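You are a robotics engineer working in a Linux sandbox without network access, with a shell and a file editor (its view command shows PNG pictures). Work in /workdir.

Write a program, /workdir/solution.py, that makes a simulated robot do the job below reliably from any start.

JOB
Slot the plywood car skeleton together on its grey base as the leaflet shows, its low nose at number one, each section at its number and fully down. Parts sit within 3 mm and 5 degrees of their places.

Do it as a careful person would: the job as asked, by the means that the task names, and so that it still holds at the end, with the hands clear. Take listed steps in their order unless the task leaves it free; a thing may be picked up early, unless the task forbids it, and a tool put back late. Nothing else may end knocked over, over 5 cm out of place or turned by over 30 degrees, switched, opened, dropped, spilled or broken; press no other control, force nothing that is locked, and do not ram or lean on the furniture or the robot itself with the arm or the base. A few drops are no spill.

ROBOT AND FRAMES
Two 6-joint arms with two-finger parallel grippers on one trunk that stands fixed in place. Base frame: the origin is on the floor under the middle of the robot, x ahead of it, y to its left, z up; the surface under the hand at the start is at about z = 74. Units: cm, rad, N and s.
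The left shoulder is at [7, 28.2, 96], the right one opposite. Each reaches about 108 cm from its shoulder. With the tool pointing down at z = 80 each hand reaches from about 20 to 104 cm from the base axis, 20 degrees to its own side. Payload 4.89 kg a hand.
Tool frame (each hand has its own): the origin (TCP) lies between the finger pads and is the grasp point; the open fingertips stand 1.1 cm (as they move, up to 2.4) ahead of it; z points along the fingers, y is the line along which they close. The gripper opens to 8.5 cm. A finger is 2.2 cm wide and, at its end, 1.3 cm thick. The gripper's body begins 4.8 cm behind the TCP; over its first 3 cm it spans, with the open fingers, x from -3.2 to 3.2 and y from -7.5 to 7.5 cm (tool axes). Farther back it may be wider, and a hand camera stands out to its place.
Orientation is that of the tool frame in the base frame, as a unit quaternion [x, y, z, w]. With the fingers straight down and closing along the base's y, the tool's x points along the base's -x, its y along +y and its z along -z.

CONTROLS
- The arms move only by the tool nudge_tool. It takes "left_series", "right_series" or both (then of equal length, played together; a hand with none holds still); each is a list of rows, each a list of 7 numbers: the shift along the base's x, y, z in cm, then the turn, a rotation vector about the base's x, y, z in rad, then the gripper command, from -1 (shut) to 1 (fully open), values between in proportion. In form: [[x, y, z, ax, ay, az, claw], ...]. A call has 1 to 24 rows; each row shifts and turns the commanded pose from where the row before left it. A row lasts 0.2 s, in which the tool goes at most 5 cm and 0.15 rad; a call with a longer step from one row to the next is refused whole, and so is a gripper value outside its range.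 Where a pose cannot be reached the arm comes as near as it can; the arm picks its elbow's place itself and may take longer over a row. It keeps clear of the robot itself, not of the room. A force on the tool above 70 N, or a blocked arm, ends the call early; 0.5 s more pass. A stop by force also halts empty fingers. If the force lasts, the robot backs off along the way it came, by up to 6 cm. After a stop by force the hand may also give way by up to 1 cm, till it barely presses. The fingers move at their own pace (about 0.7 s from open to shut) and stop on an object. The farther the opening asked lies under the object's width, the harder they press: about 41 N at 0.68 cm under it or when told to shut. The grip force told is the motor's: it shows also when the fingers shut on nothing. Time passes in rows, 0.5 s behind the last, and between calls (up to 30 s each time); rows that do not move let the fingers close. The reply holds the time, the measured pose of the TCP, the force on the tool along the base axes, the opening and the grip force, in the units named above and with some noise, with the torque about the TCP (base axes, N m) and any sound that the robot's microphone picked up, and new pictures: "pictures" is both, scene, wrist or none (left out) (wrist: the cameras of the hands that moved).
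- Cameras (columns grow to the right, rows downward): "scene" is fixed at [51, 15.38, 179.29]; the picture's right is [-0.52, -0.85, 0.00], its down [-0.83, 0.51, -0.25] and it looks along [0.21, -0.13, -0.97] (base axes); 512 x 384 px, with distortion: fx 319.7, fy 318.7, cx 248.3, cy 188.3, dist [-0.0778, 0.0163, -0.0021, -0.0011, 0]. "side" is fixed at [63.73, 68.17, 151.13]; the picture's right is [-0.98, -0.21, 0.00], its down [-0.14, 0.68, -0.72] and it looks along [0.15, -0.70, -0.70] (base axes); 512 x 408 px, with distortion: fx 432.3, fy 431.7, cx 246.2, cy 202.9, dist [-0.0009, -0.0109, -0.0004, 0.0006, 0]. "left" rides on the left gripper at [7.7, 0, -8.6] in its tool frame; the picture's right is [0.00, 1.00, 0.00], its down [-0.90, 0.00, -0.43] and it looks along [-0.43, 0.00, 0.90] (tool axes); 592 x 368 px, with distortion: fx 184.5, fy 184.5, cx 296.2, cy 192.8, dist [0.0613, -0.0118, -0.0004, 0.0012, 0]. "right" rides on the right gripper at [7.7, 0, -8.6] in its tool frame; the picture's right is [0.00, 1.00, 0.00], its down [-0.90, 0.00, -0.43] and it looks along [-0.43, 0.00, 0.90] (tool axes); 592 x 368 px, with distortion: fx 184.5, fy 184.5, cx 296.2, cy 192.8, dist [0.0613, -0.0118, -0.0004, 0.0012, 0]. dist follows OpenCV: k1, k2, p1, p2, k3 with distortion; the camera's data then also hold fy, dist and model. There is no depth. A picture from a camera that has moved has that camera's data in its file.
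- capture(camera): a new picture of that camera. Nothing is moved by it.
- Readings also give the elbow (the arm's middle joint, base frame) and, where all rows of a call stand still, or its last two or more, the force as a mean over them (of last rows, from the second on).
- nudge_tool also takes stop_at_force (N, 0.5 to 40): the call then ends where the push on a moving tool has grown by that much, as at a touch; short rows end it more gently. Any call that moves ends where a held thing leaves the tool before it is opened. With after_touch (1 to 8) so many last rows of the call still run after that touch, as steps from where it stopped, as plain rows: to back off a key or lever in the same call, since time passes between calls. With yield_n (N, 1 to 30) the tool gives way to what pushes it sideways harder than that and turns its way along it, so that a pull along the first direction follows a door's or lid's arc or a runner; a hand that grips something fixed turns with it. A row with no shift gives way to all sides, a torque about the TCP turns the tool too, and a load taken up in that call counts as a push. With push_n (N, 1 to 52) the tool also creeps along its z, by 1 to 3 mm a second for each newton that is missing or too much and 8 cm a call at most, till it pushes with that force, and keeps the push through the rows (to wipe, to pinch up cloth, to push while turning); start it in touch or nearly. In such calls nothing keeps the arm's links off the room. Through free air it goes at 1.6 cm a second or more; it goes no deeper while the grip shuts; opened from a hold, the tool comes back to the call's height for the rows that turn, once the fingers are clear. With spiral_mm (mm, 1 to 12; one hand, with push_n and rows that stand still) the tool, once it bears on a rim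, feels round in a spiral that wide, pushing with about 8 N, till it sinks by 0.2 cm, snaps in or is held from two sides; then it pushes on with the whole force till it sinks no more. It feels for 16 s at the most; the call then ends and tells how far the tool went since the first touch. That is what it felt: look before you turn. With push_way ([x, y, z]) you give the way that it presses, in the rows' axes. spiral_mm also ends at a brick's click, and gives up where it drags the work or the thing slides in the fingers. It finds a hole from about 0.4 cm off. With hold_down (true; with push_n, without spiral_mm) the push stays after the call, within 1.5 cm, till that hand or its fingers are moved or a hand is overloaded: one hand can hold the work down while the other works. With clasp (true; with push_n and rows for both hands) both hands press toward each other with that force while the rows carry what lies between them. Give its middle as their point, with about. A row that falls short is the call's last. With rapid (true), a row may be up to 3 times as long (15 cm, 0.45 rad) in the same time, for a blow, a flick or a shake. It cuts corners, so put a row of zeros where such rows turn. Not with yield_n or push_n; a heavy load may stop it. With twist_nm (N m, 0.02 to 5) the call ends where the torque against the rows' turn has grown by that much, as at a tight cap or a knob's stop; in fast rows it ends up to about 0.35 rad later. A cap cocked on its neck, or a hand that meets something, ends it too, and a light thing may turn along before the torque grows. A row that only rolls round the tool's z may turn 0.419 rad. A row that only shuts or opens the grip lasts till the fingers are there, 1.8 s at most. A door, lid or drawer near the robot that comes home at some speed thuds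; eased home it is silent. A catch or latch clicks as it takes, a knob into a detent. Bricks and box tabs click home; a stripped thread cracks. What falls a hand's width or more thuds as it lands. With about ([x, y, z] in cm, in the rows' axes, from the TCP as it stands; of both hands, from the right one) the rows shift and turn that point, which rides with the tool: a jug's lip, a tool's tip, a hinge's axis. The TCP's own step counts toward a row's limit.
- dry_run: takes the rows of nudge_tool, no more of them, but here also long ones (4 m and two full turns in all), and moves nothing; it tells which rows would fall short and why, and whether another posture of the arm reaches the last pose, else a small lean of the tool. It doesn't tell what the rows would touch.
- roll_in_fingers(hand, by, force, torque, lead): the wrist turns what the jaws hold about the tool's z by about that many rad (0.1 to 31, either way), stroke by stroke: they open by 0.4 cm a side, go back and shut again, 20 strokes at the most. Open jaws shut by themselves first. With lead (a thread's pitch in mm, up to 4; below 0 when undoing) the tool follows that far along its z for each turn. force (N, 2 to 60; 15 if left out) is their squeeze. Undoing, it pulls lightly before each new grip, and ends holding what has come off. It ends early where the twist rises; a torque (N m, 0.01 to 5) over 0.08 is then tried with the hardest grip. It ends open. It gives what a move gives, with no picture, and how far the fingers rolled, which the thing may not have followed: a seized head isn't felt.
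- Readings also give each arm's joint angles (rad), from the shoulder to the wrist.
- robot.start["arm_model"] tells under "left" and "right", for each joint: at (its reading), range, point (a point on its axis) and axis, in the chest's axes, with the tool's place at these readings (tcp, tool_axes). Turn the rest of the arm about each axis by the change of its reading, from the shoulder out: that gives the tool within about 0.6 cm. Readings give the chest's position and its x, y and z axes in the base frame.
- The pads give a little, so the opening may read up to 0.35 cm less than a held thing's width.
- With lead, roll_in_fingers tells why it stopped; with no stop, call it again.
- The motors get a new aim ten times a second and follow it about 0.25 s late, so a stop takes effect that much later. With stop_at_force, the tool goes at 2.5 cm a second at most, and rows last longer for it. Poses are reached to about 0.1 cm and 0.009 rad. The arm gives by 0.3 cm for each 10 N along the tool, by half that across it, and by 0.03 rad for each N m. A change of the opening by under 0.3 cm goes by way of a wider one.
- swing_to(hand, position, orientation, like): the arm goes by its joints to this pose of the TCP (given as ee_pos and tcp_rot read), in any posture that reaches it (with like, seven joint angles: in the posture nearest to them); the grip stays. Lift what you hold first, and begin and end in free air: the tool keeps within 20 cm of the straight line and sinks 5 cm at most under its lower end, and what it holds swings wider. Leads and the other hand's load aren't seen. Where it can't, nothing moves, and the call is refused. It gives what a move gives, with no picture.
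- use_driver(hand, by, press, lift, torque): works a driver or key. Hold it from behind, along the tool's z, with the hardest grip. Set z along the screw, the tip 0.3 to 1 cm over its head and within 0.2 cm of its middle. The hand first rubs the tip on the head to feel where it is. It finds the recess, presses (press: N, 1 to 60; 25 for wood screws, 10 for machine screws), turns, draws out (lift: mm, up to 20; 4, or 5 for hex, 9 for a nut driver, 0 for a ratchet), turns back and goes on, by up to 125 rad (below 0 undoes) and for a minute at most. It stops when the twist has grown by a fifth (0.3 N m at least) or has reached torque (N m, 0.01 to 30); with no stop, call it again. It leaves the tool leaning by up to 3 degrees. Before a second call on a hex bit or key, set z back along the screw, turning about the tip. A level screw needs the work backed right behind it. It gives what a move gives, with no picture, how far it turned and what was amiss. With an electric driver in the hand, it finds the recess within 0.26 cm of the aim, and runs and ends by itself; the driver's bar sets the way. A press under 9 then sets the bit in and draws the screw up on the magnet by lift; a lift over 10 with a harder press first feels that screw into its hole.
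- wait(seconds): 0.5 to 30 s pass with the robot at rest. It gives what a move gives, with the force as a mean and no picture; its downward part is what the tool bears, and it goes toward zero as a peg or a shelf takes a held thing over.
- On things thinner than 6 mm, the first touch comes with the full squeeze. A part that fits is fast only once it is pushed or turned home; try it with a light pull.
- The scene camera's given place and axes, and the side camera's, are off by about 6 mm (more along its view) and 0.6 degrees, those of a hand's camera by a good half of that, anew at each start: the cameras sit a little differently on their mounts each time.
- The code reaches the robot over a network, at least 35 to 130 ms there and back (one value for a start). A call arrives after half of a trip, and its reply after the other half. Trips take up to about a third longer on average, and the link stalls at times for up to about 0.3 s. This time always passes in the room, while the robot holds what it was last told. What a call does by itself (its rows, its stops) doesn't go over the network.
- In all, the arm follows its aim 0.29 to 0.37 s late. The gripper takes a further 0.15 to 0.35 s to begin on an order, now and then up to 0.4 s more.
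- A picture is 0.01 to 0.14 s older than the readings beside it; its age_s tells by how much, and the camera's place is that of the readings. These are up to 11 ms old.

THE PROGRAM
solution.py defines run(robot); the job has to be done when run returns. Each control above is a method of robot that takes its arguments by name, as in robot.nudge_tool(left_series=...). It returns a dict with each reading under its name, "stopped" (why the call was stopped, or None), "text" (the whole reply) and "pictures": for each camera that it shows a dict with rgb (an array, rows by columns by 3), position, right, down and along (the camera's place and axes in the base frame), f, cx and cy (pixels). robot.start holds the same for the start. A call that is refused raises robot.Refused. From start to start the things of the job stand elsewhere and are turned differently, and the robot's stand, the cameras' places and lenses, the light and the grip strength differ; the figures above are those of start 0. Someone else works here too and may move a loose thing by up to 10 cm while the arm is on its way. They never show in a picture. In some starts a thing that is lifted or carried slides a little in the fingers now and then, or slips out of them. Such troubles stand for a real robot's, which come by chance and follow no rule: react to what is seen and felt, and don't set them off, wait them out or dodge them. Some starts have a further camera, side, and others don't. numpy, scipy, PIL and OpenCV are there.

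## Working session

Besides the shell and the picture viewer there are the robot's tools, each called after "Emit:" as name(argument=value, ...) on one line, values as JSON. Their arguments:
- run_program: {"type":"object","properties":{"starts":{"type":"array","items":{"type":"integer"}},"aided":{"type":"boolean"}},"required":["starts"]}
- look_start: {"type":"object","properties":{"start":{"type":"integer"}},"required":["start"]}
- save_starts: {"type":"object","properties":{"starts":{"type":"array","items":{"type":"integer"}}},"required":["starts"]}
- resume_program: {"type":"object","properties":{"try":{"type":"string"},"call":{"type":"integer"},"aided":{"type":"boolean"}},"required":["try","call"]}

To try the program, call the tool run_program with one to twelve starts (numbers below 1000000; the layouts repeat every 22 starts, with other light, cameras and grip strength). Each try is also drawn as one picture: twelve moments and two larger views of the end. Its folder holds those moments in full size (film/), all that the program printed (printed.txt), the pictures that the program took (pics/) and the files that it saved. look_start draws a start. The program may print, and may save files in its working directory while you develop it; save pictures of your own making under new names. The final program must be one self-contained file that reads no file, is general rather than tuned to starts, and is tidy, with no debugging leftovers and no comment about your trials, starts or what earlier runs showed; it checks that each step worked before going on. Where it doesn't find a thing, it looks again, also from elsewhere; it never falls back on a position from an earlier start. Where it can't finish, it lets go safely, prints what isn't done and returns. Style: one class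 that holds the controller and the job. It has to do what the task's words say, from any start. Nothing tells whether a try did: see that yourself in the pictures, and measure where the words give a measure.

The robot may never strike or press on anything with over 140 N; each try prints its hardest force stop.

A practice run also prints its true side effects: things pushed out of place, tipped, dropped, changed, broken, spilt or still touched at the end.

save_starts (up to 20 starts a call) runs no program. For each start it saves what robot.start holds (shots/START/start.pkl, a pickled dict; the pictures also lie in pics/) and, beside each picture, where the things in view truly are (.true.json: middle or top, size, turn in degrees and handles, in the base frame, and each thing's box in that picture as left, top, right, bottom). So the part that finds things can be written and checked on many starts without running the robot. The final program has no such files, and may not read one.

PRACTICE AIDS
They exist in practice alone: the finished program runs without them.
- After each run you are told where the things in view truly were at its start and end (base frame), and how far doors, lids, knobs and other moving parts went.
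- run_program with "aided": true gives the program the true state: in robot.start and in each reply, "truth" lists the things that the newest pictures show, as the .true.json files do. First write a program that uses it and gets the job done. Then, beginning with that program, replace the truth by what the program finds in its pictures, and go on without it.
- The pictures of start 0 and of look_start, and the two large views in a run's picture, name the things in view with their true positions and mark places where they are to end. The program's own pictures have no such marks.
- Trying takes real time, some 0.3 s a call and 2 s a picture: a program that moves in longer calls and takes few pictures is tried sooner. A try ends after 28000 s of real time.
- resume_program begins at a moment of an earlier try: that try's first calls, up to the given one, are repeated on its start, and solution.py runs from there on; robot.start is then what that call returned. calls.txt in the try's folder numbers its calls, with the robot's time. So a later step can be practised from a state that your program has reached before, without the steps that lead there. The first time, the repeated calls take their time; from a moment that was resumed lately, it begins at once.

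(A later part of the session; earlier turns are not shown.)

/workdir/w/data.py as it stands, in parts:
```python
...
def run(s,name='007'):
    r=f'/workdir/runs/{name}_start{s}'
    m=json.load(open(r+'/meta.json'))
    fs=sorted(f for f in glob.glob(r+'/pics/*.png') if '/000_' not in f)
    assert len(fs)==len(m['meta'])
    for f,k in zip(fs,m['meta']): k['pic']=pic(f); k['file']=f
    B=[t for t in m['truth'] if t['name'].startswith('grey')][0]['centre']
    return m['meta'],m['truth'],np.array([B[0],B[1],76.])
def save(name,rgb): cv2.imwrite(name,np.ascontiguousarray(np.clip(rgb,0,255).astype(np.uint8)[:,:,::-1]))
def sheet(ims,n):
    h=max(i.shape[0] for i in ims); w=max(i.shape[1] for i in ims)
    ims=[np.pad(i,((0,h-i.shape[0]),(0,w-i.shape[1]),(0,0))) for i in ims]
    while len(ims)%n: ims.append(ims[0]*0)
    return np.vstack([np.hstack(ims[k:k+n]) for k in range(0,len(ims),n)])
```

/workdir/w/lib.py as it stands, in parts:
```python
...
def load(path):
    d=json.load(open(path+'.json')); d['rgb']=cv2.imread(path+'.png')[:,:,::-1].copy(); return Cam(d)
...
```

```bash
cd /workdir && cat src/collect.py && cat w/env.py w/data.py w/t_cal.py w/t_wheel.py w/t_plan.py && ls runs && ls runs/007_start1 && head -c 1500 runs/007_start1/calls.txt
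```

```text
import json
class C:
    def __init__(s,robot):
        s.robot=robot; s.last=robot.start; s.op={h:8.5 for h in HANDS}; s.meta=[]
        s.arms={h:arm_geometry(robot.start['arm_model'][h],np.array(robot.start['chest position'])) for h in HANDS}
    def pose(s,h):
        T=shift(*s.last[h+'_ee_pos']); T[:3,:3]=Rotation.from_quat(s.last[h+'_tcp_rot']).as_matrix(); return T
    def move(s,h,T,hold=1):
        P=[s.pose(h)]+between(s.arms[h],s.pose(h),T,4.5,0.14)
        sp=min(posture(s.arms[h],p)[0] for p in P)
        if sp<0: print('skip',h,T[:3,3],sp); return False
        g=s.op[h]/4.25-1
        rows=[[*map(float,b[:3,3]-a[:3,3]),*map(float,rotvec(b@inv(a))),g] for a,b in zip(P,P[1:])]+[[0]*6+[g]]*hold
        for k in range(0,len(rows),24):
            s.last=s.robot.nudge_tool(**{h+'_series':rows[k:k+24]})
            ex=[l for l in s.last['text'].split('\n') if not l.startswith(('left_','right_','chest','time')) and 'joints allow' not in l and not l.startswith('truth')]
            if ex: print(h,T[:3,3],[e[:200] for e in ex])
        return True
    def snap(s,cam,label):
        s.robot.capture(camera=cam)
        s.meta.append(dict(cam=cam,label=label,hands={h:[s.pose(h).tolist(),s.last[h+'_opening']] for h in HANDS}))
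def run(robot):
    c=C(robot)
    tr=robot.start['truth']
    B=[t for t in tr if t['name'].startswith('grey')][0]['centre']; K=shift(B[0],B[1],76)
    park={h:shift(48,52*SIDE[h],108)@DOWN for h in HANDS}
    for h in HANDS: c.move(h,park[h])
    c.snap('scene','park')
    if 'side' in robot.start['pictures']: c.snap('side','park')
    for h in HANDS:
        s=SIDE[h]
        for cam,yaw,pitch in [((-2,26*s,22),-90*s,40),((-3,11*s,24),-90*s,0),((-8,6*s,22),0,0),((-4,-5*s,23),90*s,0),((-22,0,18),0,40),((-4,0,21),0,40)]:
            if c.move(h,K@tool_pose((cam),yaw,pitch)): c.snap(h,'cal')
        if h=='left':
            for cam,yaw,pitch in [((-6,29,26),0,10),((7,42,22),-90,15)]:
                if c.move(h,K@tool_pose((cam),yaw,pitch)): c.snap(h,'rack')
            c.move(h,park[h])
    h='right'
    for cam,yaw,pitch in [((-8,-28,30),0,5),((6,-26,28),0,20),((8,-48,28),90,20)]:
        if c.move(h,K@tool_pose((cam),yaw,pitch)): c.snap(h,'survey')
    for t in tr:
        if 'wheel' not in t['name']: continue
        p=np.array(t['centre']); y=(t['yaw']+90+90)%180-90
        z=84 if p[1]<B[1]-25 else 91
        opts=[shift(p[0],p[1],z)@turn('z',y)@DOWN]
        d=unit((p-c.arms[h].shoulder)*[1,1,0])
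        for lean in (0,10,20,30,40):
            T=spun(opts[0],np.cross(d,UP)*np.radians(lean))
            if posture(c.arms[h],shift(0,0,95-z)@T)[0]>0.5:
                c.move(h,shift(0,0,95-z)@T); c.move(h,T); c.snap(h,'wheel'); c.move(h,shift(0,0,95-z)@T); break
    json.dump(dict(meta=c.meta,truth=tr),open('meta.json','w'))
import sys,glob,time; sys.path.insert(0,'/workdir/w')
from data import *
for _f in sorted(glob.glob('/workdir/src/[a-y]_*.py')): exec(compile(open(_f).read(),_f,'exec'))
np.set_printoptions(precision=3,suppress=True,linewidth=170)
def mv(k):
    c=k['cam']; return make_view(c,k['pic'],k['hands'][c][1] if c in HANDS else None)
import json,glob,cv2,numpy as np,pickle
STARTS=[1,3,8,12,14,18,2,4,6,16]
def pic(f):
    d=json.load(open(f[:-4]+'.json')); d['rgb']=cv2.imread(f)[:,:,::-1].copy(); return d
def run(s,name='007'):
    r=f'/workdir/runs/{name}_start{s}'
    m=json.load(open(r+'/meta.json'))
    fs=sorted(f for f in glob.glob(r+'/pics/*.png') if '/000_' not in f)
    assert len(fs)==len(m['meta'])
    for f,k in zip(fs,m['meta']): k['pic']=pic(f); k['file']=f
    B=[t for t in m['truth'] if t['name'].startswith('grey')][0]['centre']
    return m['meta'],m['truth'],np.array([B[0],B[1],76.])
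def save(name,rgb): cv2.imwrite(name,np.ascontiguousarray(np.clip(rgb,0,255).astype(np.uint8)[:,:,::-1]))
def sheet(ims,n):
    h=max(i.shape[0] for i in ims); w=max(i.shape[1] for i in ims)
    ims=[np.pad(i,((0,h-i.shape[0]),(0,w-i.shape[1]),(0,0))) for i in ims]
    while len(ims)%n: ims.append(ims[0]*0)
    return np.vstack([np.hstack(ims[k:k+n]) for k in range(0,len(ims),n)])
from env import *
out={}
for s in STARTS:
    M,T,B=run(s); V=[mv(k) for k in M]
    t=time.time()
    sc,K=match_base(V[0],shift(75,0,BASE_TOP),45,range(0,360,5),0.6); t1=time.time()-t
    cal=[v for v,k in zip(V,M) if k['label']=='cal']
    cal=cal[:5]+cal[6:11]
    sc2,K2=match_base(cal[2],K,4,np.arange(-4,4.1,1),0.2)
    t=time.time()
    K3,mo,sh=calibrate(cal+V[:2],K2)
    print(s,round(sc,2),K[:3,3]-B,round(sc2,2),K2[:3,3]-B,'->',K3[:3,3]-B,rotvec(K3)[2].round(4),round(t1,1),round(time.time()-t,1)); print('   ',sh.round(2))
    for c in (cal[:5],cal[5:]):
        K4,m4,_=calibrate(c,K2); h=c[0].camera
        print('   ',h,K4[:3,3]-B,rotvec(K4)[2].round(4),np.r_[m4[h][:3,3],rotvec(m4[h])*100].round(2),np.r_[mo[h][:3,3],rotvec(mo[h])*100].round(2))
    out[s]=(K3,mo)
pickle.dump(out,open('/workdir/w/cal.pkl','wb'))
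from env import *
cal=pickle.load(open('cal.pkl','rb'))
def truth_wheels(T): return [t for t in T if 'wheel' in t['name']]
for s in STARTS:
    M,T,B=run(s); K,mo=cal[s]
    V=[mv(k) for k in M]
    for v in V: v.pose=v.pose@mo[v.camera]
    R=[v for v,k in zip(V,M) if k['label']=='rack']
    plates=[]; line=''
    t=time.time()
    for n in range(1,8):
        p=make_section(n)
        poses=np.array([K@shift(x+dx,y+dy,BOARD)@LENGTHWISE for x,y in SECTION_HOLDERS for dx in (-.2,0,.2) for dy in np.arange(-3,3.1,.5)])
        sc=crest_scores(R,p,poses); b=sc.reshape(7,-1).max(1)
        p.pose,sh=fit_standing(R,p,poses[sc.argmax()]); plates.append(p)
        e=carry(inv(K),p.pose[:3,3])[:2]-SECTION_HOLDERS[b.argmax()]
        line+=f' {n}:{b.argmax()} {b.max():.2f}/{np.sort(b)[-2]:.2f} {sh:.1f} {e[0]:.2f},{e[1]:.2f}'
    print('start',s,line)
    C=[v for v,k in zip(V,M) if k['label'] in ('cal','survey')]; line=''
    for x in PROFILE_HOLDERS:
        p=make_profile('p')
        poses=np.array([K@shift(x+dx,dy,BOARD)@turn('z',yaw) for yaw in (90,-90) for dx in (-.2,0,.2) for dy in np.arange(-4,4.1,.5)])
        sc=crest_scores(C,p,poses); b=sc.reshape(2,-1).max(1)
        p.pose,sh=fit_standing(C,p,poses[sc.argmax()]); plates.append(p)
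        line+=f' {b} {sh:.2f} {carry(inv(K),p.pose[:3,3])[:2]-(x,0)} {rotvec(p.pose)[2]:.3f}'
    print('   ',line,round(time.time()-t,1))
    S=[v for v,k in zip(V,M) if k['label'] in ('park','cal','survey') and k['cam']!='side']
    t=time.time()
    W=find_wheels(S,K,plates); t2=time.time()-t; line=''
    for sc,P in W[:7]:
        t=min(truth_wheels(T),key=lambda t:norm(P[:2,3]-t['centre'][:2]))
        line+=f'  {sc:.2f}'+(' ok' if norm(P[:2,3]-t['centre'][:2])<1 else f' {carry(inv(K),P[:3,3]).round(0)}')
    print('   ',round(t2,1),line)
from env import *
def world(s):
    st=pickle.load(open(f'/workdir/shots/{s}/start.pkl','rb'))
    T={}
    for f in glob.glob(f'/workdir/shots/{s}/pics/*.true.json'):
        for t in json.load(open(f))['things']: T[(t['name'],tuple(t['centre']))]=t
    T=list(T.values())
    B=[t for t in T if t['name'].startswith('grey')][0]['centre']; K=shift(B[0],B[1],76)
    arms={h:arm_geometry(st['arm_model'][h],np.array(st['chest position'])) for h in HANDS}
    W=[shift(*t['centre'])@turn('z',t['yaw'])@(turn('x',90) if t['size'][1]==1.4 and t['foot_top_z'][1]-t['foot_top_z'][0]<2 else np.eye(4)) for t in T if 'wheel' in t['name']]
    return K,arms,W
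def desc(arm,P):
    l,y=split_turn(P); return f'lean {np.degrees(l[:2]).round(0)} yaw {np.degrees(y):.0f} spare {posture(arm,P)[0]:.1f}'
if __name__=='__main__':
  seen=set()
  for s in map(int,sys.argv[2:]):
    K,arms,W=world(s); print('start',s,K[:2,3],len(W))
    secs=[make_section(n) for n in range(1,8)]
    for n,h in zip((7,1,6,2,4,5,3),SECTION_HOLDERS): secs[n-1].pose=K@shift(*h,BOARD)@LENGTHWISE
    pros=[make_profile('p'),make_profile('q')]
    for p,x in zip(pros,PROFILE_HOLDERS): p.pose=K@shift(x,0,BOARD)@LENGTHWISE
    F=fixtures(K); plates=pros+secs
    def go(p,goals):
        sol=F+[q for q in plates if q is not p]+[wheel_solid(w) for w in W]
        if 'p' in sys.argv[1]:
            t=time.time(); pl=plan_plate(arms,K,sol,p,goals)
            if pl is None: print('  ',p.name,'NO PLAN')
            else:
                tip=carry(pl.grip,[0,0,fingertips(.4)])
                print('  ',p.name,pl.hand,f'x {tip[0]:.1f} depth {np.interp(tip[0],p.xs,p.tops)-tip[2]:.1f}',desc(arms[pl.hand],pl.pick),f'gap {clearance(K,sol,pl.pick,PLY_GAPE):.2f} |',desc(arms[pl.hand],pl.goal@pl.grip),f'gap {clearance(K,sol,pl.goal@pl.grip,PLY_GAPE):.2f}',f'{time.time()-t:.1f}s')
        p.pose=goals[0]
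    for p,x in zip(pros,(4,-2)): go(p,[K@shift(x)@LENGTHWISE])
    seats=[K@shift(x,y,RADIUS)@LENGTHWISE for x,y in POCKETS]
    if 'w' in sys.argv[1]:
      for it in range(8):
        at=[next((i for i,w in enumerate(W) if norm(w[:3,3]-z[:3,3])<.3),None) for z in seats]
        if None not in at or len(W)<4 and at.count(None)==4-len(W): break
        t=time.time()
        for k,z in enumerate(seats):
            if at[k] is not None: continue
            opts=[]
            for i,w in enumerate(W):
                if i in at[:2] or (i in at and k>=2): continue
                c,pl=plan_wheel(arms,K,F+plates+[wheel_solid(x) for x in W if x is not w],plates,w,z)
                opts.append((c+4*(i in at),i,pl))
            c,i,pl=min(opts,key=lambda o:o[0],default=(np.inf,0,0))
            if c<np.inf: break
        else: print('   NO WHEEL PLAN',[carry(inv(K),w[:3,3]) for i,w in enumerate(W) if i not in at]); break
        sol=F+plates+[wheel_solid(x) for x in W if x is not W[i]]
        print('   wheel',carry(inv(K),W[i][:3,3]).round(1),'->',k,pl.hand,f'c {c:.1f}',desc(arms[pl.hand],pl.frame@pl.grip),f'gap {clearance(K,sol,pl.frame@pl.grip,WHEEL_GAPE):.2f} |',desc(arms[pl.hand],pl.goal@pl.grip),f'gap {clearance(K,sol,pl.goal@pl.grip,WHEEL_RELEASE):.2f}',f'{time.time()-t:.1f}s')
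        W[i]=z
    W=seats
    for p,y in zip(secs,STATIONS): go(p,[K@shift(1,y,1.2)@turn('z',f) for f in (0,180)])
002_start1
003_start0
004_start0
005_start0
006_start0
007_start1
007_start12
007_start14
007_start16
007_start18
007_start2
007_start3
007_start4
007_start6
007_start8
calls.txt
film
film.png
meta.json
pics
printed.txt
solution.py
1 2.5 s nudge_tool
2 4.8 s nudge_tool
3 4.9 s capture
4 4.9 s capture
5 9.4 s nudge_tool
6 9.5 s capture
7 11.4 s nudge_tool
8 11.5 s capture
9 14.8 s nudge_tool
10 14.8 s capture
11 18.1 s nudge_tool
12 18.2 s capture
13 22.5 s nudge_tool
14 22.6 s capture
15 24.4 s nudge_tool
16 24.5 s capture
17 26.8 s nudge_tool
18 26.8 s capture
19 30.5 s nudge_tool
20 30.7 s capture
21 34.4 s nudge_tool
22 38.6 s nudge_tool
23 38.7 s capture
24 40.6 s nudge_tool
25 40.6 s capture
26 43.9 s nudge_tool
27 44.0 s capture
28 47.2 s nudge_tool
29 47.3 s capture
30 51.6 s nudge_tool
31 51.6 s capture
32 53.5 s nudge_tool
33 53.6 s capture
34 55.9 s nudge_tool
35 55.9 s capture
36 57.6 s nudge_tool
37 57.6 s capture
38 61.5 s nudge_tool
39 61.6 s capture
40 66.9 s nudge_tool
41 68.3 s nudge_tool
42 68.4 s capture
43 70.0 s nudge_tool
44 71.8 s nudge_tool
45 73.3 s nudge_tool
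46 73.4 s capture
47 74.9 s nudge_tool
48 76.9 s nudge_tool
49 78.4 s nudge_tool
50 78.4 s capture
51 79.9 s nudge_tool
52 83.6 s nudge_tool
53 84.7 s nudge_tool
54 84.7 s capture
55 85.8 s nudge_tool
```

View /workdir/start0/pics/000_scene.png

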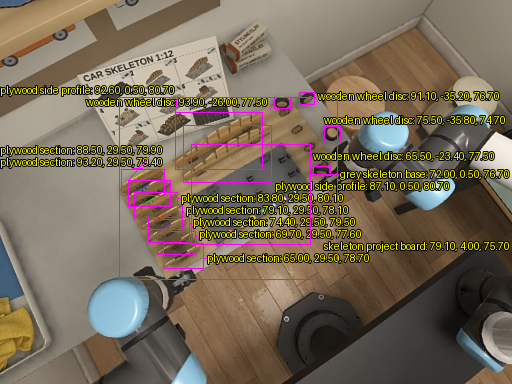

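View /workdir/start0/pics/000_side.png

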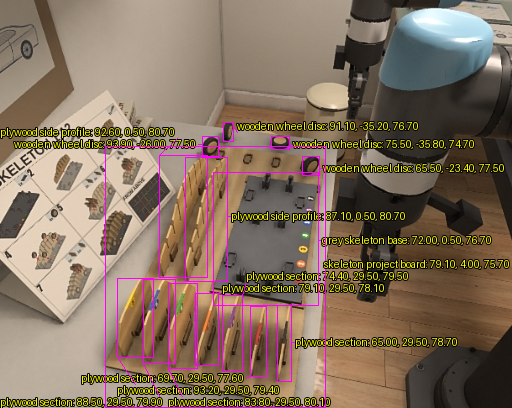

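```bash
cd /workdir/w && python3 -c "
from data import *
M,T,B=run(3)
ims=[k['pic']['rgb'] for k in M if k['cam'] in ('left','right')]
print(len(ims))
save('a.png',sheet([ims[i] for i in (0,1,2,3,4,5,6,7,14,15,16,17)],3))
for t in T: print(t)
"; tail -20 ../runs/007_start3/printed.txt; cat ../runs/007_start3/pics/006_left.json
```

```text
21
{'name': 'wooden wheel disc', 'centre': [64.4, -44.8, 76.7], 'size': [5.4, 1.4, 5.4], 'yaw': 24.0, 'tilt': 0, 'foot_top_z': [74.0, 79.4]}
{'name': 'wooden wheel disc', 'centre': [94.3, -33.0, 77.5], 'size': [5.4, 1.4, 5.4], 'yaw': -99.0, 'tilt': 23, 'foot_top_z': [74.0, 81.0]}
{'name': 'wooden wheel disc', 'centre': [100.5, -11.3, 76.7], 'size': [5.4, 1.4, 5.4], 'yaw': -120.0, 'tilt': 0, 'foot_top_z': [74.0, 79.4]}
{'name': 'wooden wheel disc', 'centre': [78.0, -32.2, 77.5], 'size': [5.4, 1.4, 5.4], 'yaw': -151.0, 'tilt': 13, 'foot_top_z': [74.3, 80.7]}
{'name': 'plywood side profile', 'centre': [87.1, -9.5, 80.7], 'size': [34.0, 0.4, 11.8], 'yaw': -90.0, 'tilt': 0, 'foot_top_z': [74.8, 86.6]}
{'name': 'plywood side profile', 'centre': [92.6, -9.5, 80.7], 'size': [34.0, 0.4, 11.8], 'yaw': -90.0, 'tilt': 0, 'foot_top_z': [74.8, 86.6]}
{'name': 'plywood section', 'centre': [69.7, 19.5, 77.6], 'size': [13.4, 0.4, 5.6], 'yaw': -90.0, 'tilt': 0, 'foot_top_z': [74.8, 80.4]}
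{'name': 'plywood section', 'centre': [79.1, 19.5, 78.1], 'size': [14.2, 0.4, 6.6], 'yaw': -90.0, 'tilt': 0, 'foot_top_z': [74.8, 81.4]}
{'name': 'plywood section', 'centre': [93.2, 19.5, 79.4], 'size': [14.4, 0.4, 9.3], 'yaw': -90.0, 'tilt': 0, 'foot_top_z': [74.8, 84.1]}
{'name': 'plywood section', 'centre': [83.8, 19.5, 80.1], 'size': [14.6, 0.4, 10.6], 'yaw': -90.0, 'tilt': 0, 'foot_top_z': [74.8, 85.4]}
{'name': 'plywood section', 'centre': [88.5, 19.5, 79.9], 'size': [14.4, 0.4, 10.3], 'yaw': -90.0, 'tilt': 0, 'foot_top_z': [74.8, 85.1]}
{'name': 'plywood section', 'centre': [74.4, 19.5, 79.5], 'size': [14.2, 0.4, 9.5], 'yaw': -90.0, 'tilt': 0, 'foot_top_z': [74.8, 84.3]}
{'name': 'plywood section', 'centre': [65.0, 19.5, 78.7], 'size': [13.6, 0.4, 7.8], 'yaw': -90.0, 'tilt': 0, 'foot_top_z': [74.8, 82.6]}
{'name': 'grey skeleton base', 'centre': [72.0, -9.5, 76.7], 'size': [36.4, 18.2, 3.8], 'yaw': -90.0, 'tilt': 0, 'foot_top_z': [74.8, 78.6]}
{'name': 'skeleton project board', 'centre': [79.1, -6.0, 75.7], 'size': [69.0, 34.5, 3.4], 'yaw': -90.0, 'tilt': 0, 'foot_top_z': [74.0, 77.4]}cat: ../runs/007_start3/pics/006_left.json: No such file or directory
```

View /workdir/w/a.png

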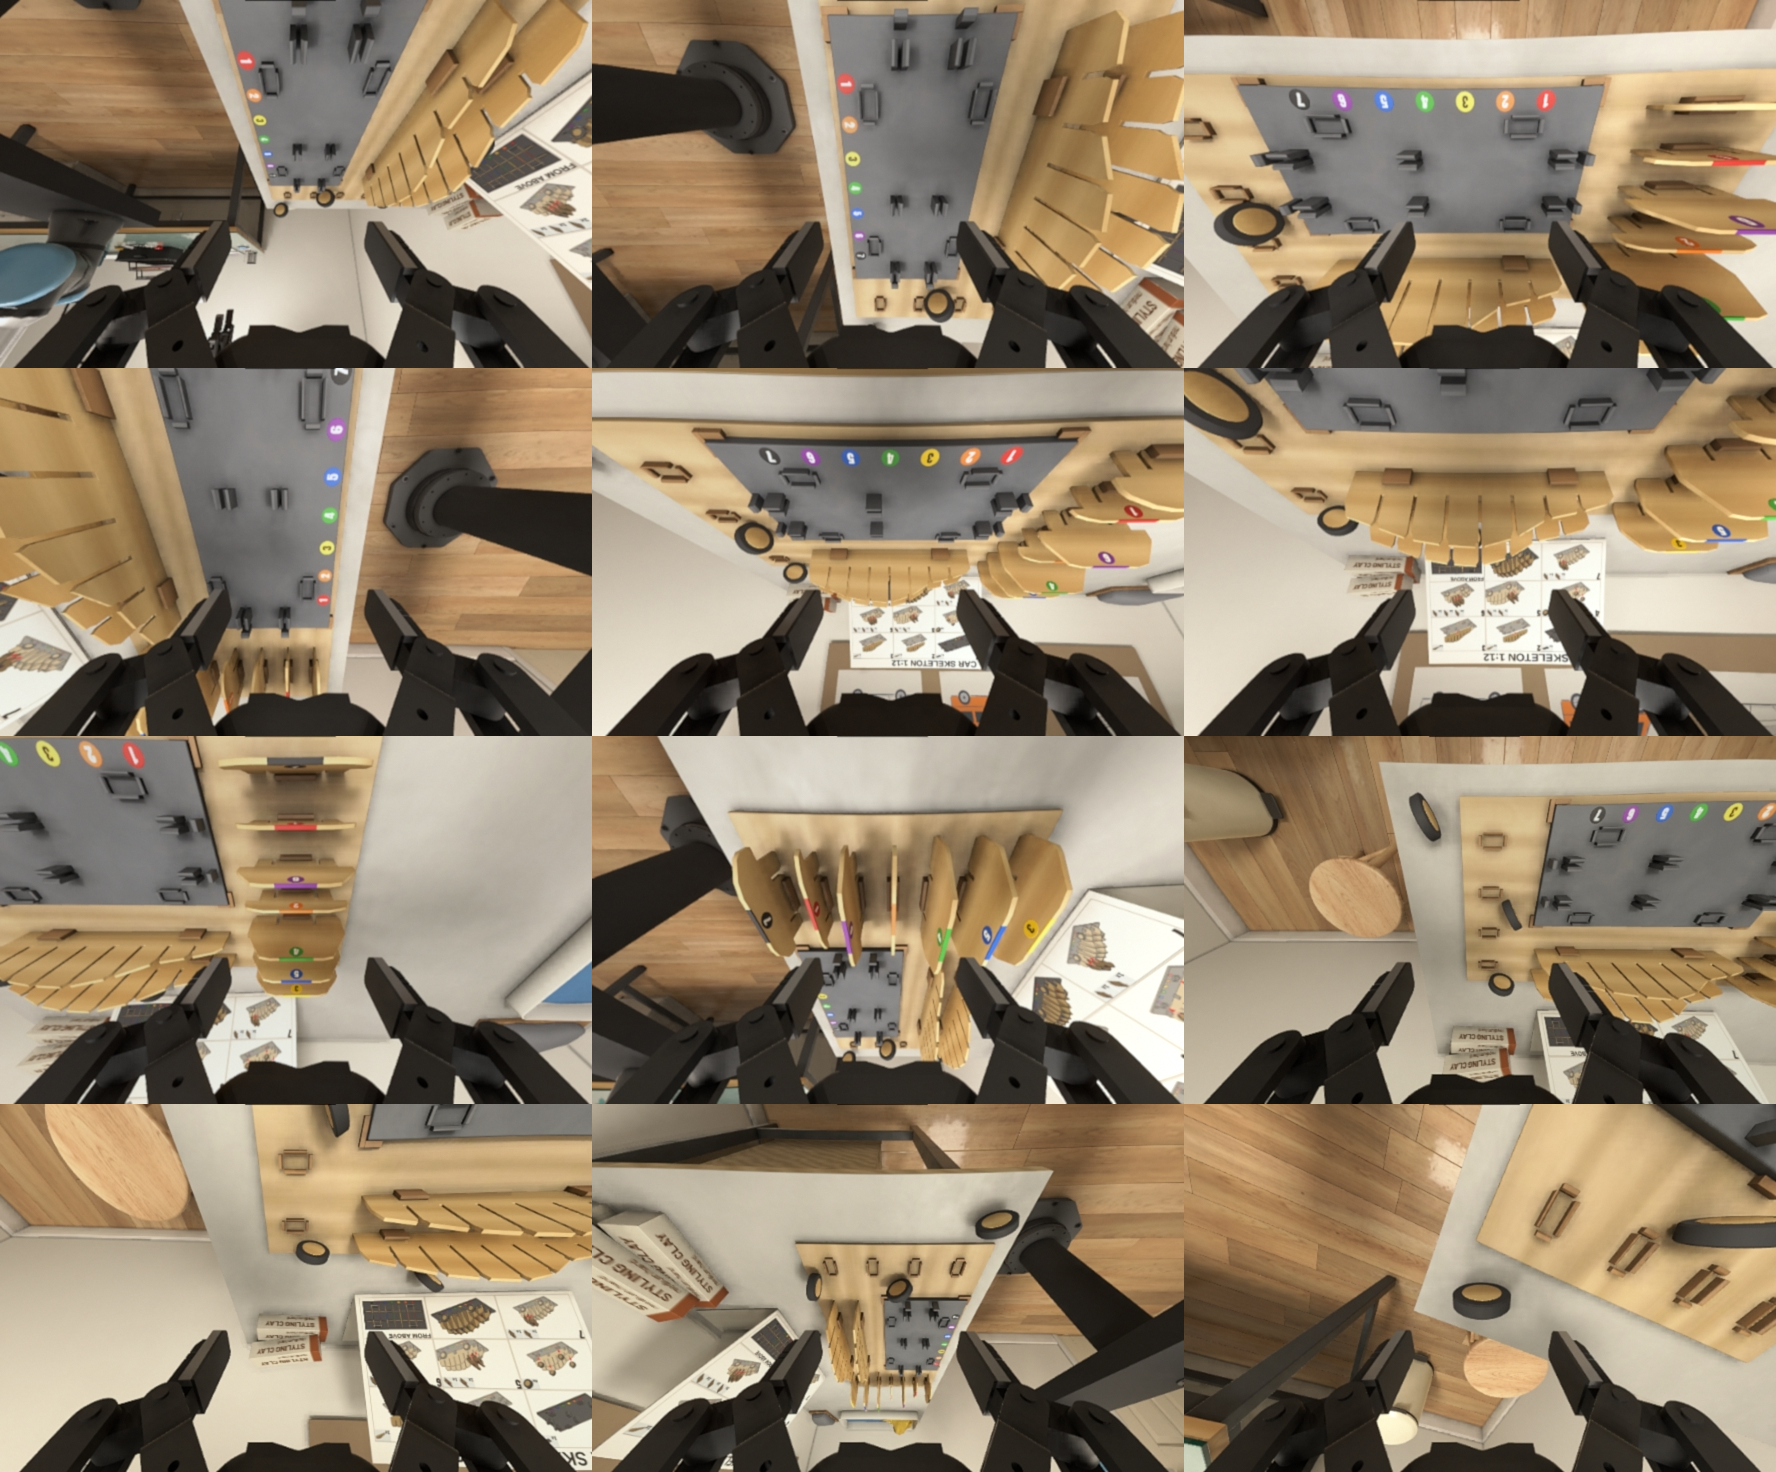

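```bash
cd /workdir && for r in 003 004 005 006; do echo == $r; grep -ihE "stop|left the|reach|sound|click" runs/${r}_start0/printed.txt | cut -c1-330 | sort | uniq | head -12; done; ls runs/007_start3/pics | head -8; cat runs/007_start3/pics/$(ls runs/007_start3/pics | grep left.json | sed -n 2p); python3 -c "
import pickle
s=pickle.load(open('shots/0/start.pkl','rb')); print(s.keys()); print(s['pictures'].keys()); print(s['text'][:1500])"
```

```text
== 003
left hand out of reach, approached as far as the arm can: row 1 (row 1: joint 3 at its end (1 is at the shoulder); short by 2.4 cm and 0.0 rad)
{'stopped': None, 'time': 0.0, 'left_ee_pos': [55.87, 32.23, 107.76], 'left_tcp_rot': [0.0, 1.0, 0.0, 0.0], 'left_wrist_force': [-0.9, -0.6, 0.2], 'left_ft_torque': [0.02, 0.01, 0.01], 'left_opening': 8.54, 'left_grip_force': 0.1, 'left_joint angles': [-0.073, 0.009, 0.0, 1.73, 1.738, 1.571, -0.075], 'left_elbow': [6.53, 41.34, 
== 004
STOPPED None ['left hand out of reach, approached as far as the arm can: row 13 (row 13: joint 3 at its end (1 is at the shoulder); short by 1.0 cm and 0.122 rad)', "left joints allow a turn about the tool's z of: [3.142, -2.793]"]
STOPPED None ['right hand out of reach, approached as far as the arm can: row 12 (row 12: joint 3 at its end (1 is at the shoulder); short by 0.8 cm and 0.105 rad)', "right joints allow a turn about the tool's z of: [2.443, -3.491]"]
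== 005
STOPPED stopped in row 1 (left hand): the force on the tool changed by as much as was asked; the commanded pose now lies on the row's line, as far along as the tool got ["left joints allow a turn about the tool's z of: [1.396, -4.538]", "stopped in row 1 (left hand): the force on the tool changed by as much as was asked; the com
STOPPED stopped in row 3 (left hand): the force on the tool changed by as much as was asked; the commanded pose now lies on the row's line, as far along as the tool got ["left joints allow a turn about the tool's z of: [1.396, -4.538]", "stopped in row 3 (left hand): the force on the tool changed by as much as was asked; the com
STOPPED stopped in row 3 (left hand): the held thing left the tool; the commanded pose is now the measured one ["left joints allow a turn about the tool's z of: [1.396, -4.538]", 'stopped in row 3 (left hand): the held thing left the tool; the commanded pose is now the measured one']
== 006
000_left.json
000_left.png
000_right.json
000_right.png
000_scene.json
000_scene.png
000_side.json
000_side.png
{"position": [69.7, 16.59, 98.16], "right": [1.0, 0.0036, -0.0017], "down": [0.003, -0.4156, 0.9095], "along": [0.0026, -0.9095, -0.4156], "f": 184.5, "cx": 296.2, "cy": 192.8, "fy": 184.5, "dist": [0.0613, -0.0118, -0.0004, 0.0012, 0], "model": "radial", "age_s": 0.04}dict_keys(['stopped', 'text', 'time', 'left_ee_pos', 'left_tcp_rot', 'left_wrist_force', 'left_ft_torque', 'left_opening', 'left_grip_force', 'left_joint angles', 'left_elbow', 'right_ee_pos', 'right_tcp_rot', 'right_wrist_force', 'right_ft_torque', 'right_opening', 'right_grip_force', 'right_joint angles', 'right_elbow', 'chest position', 'chest axes', 'pictures', 'arm_model'])
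dict_keys(['scene', 'right', 'left', 'side'])
time: 0.0
left_ee_pos: [55.87, 32.23, 107.76]
left_tcp_rot: [0.0, 1.0, 0.0, 0.0]
left_wrist_force: [-0.9, -0.6, 0.2]
left_ft_torque: [0.02, 0.01, 0.01]
left_opening: 8.54
left_grip_force: 0.1
left_joint angles: [-0.073, 0.009, 0.0, 1.73, 1.738, 1.571, -0.075]
left_elbow: [6.53, 41.34, 138.56]
right_ee_pos: [58.15, -17.55, 100.69]
right_tcp_rot: [0.0, 1.0, 0.0, 0.0]
right_wrist_force: [0.1, -1.0, -0.1]
right_ft_torque: [0.01, 0.02, 0.01]
right_opening: 8.53
right_grip_force: 0.1
right_joint angles: [0.204, 0.211, 0.0, 1.688, 1.899, 1.571, 0.204]
right_elbow: [14.9, -39.47, 137.58]
chest position: [-0.0, -0.0, 95.99]
chest axes: [[1.0, -0.0004, 0.0], [0.0004, 1.0, 0.0], [0.0, 0.0, 1.0]]
```

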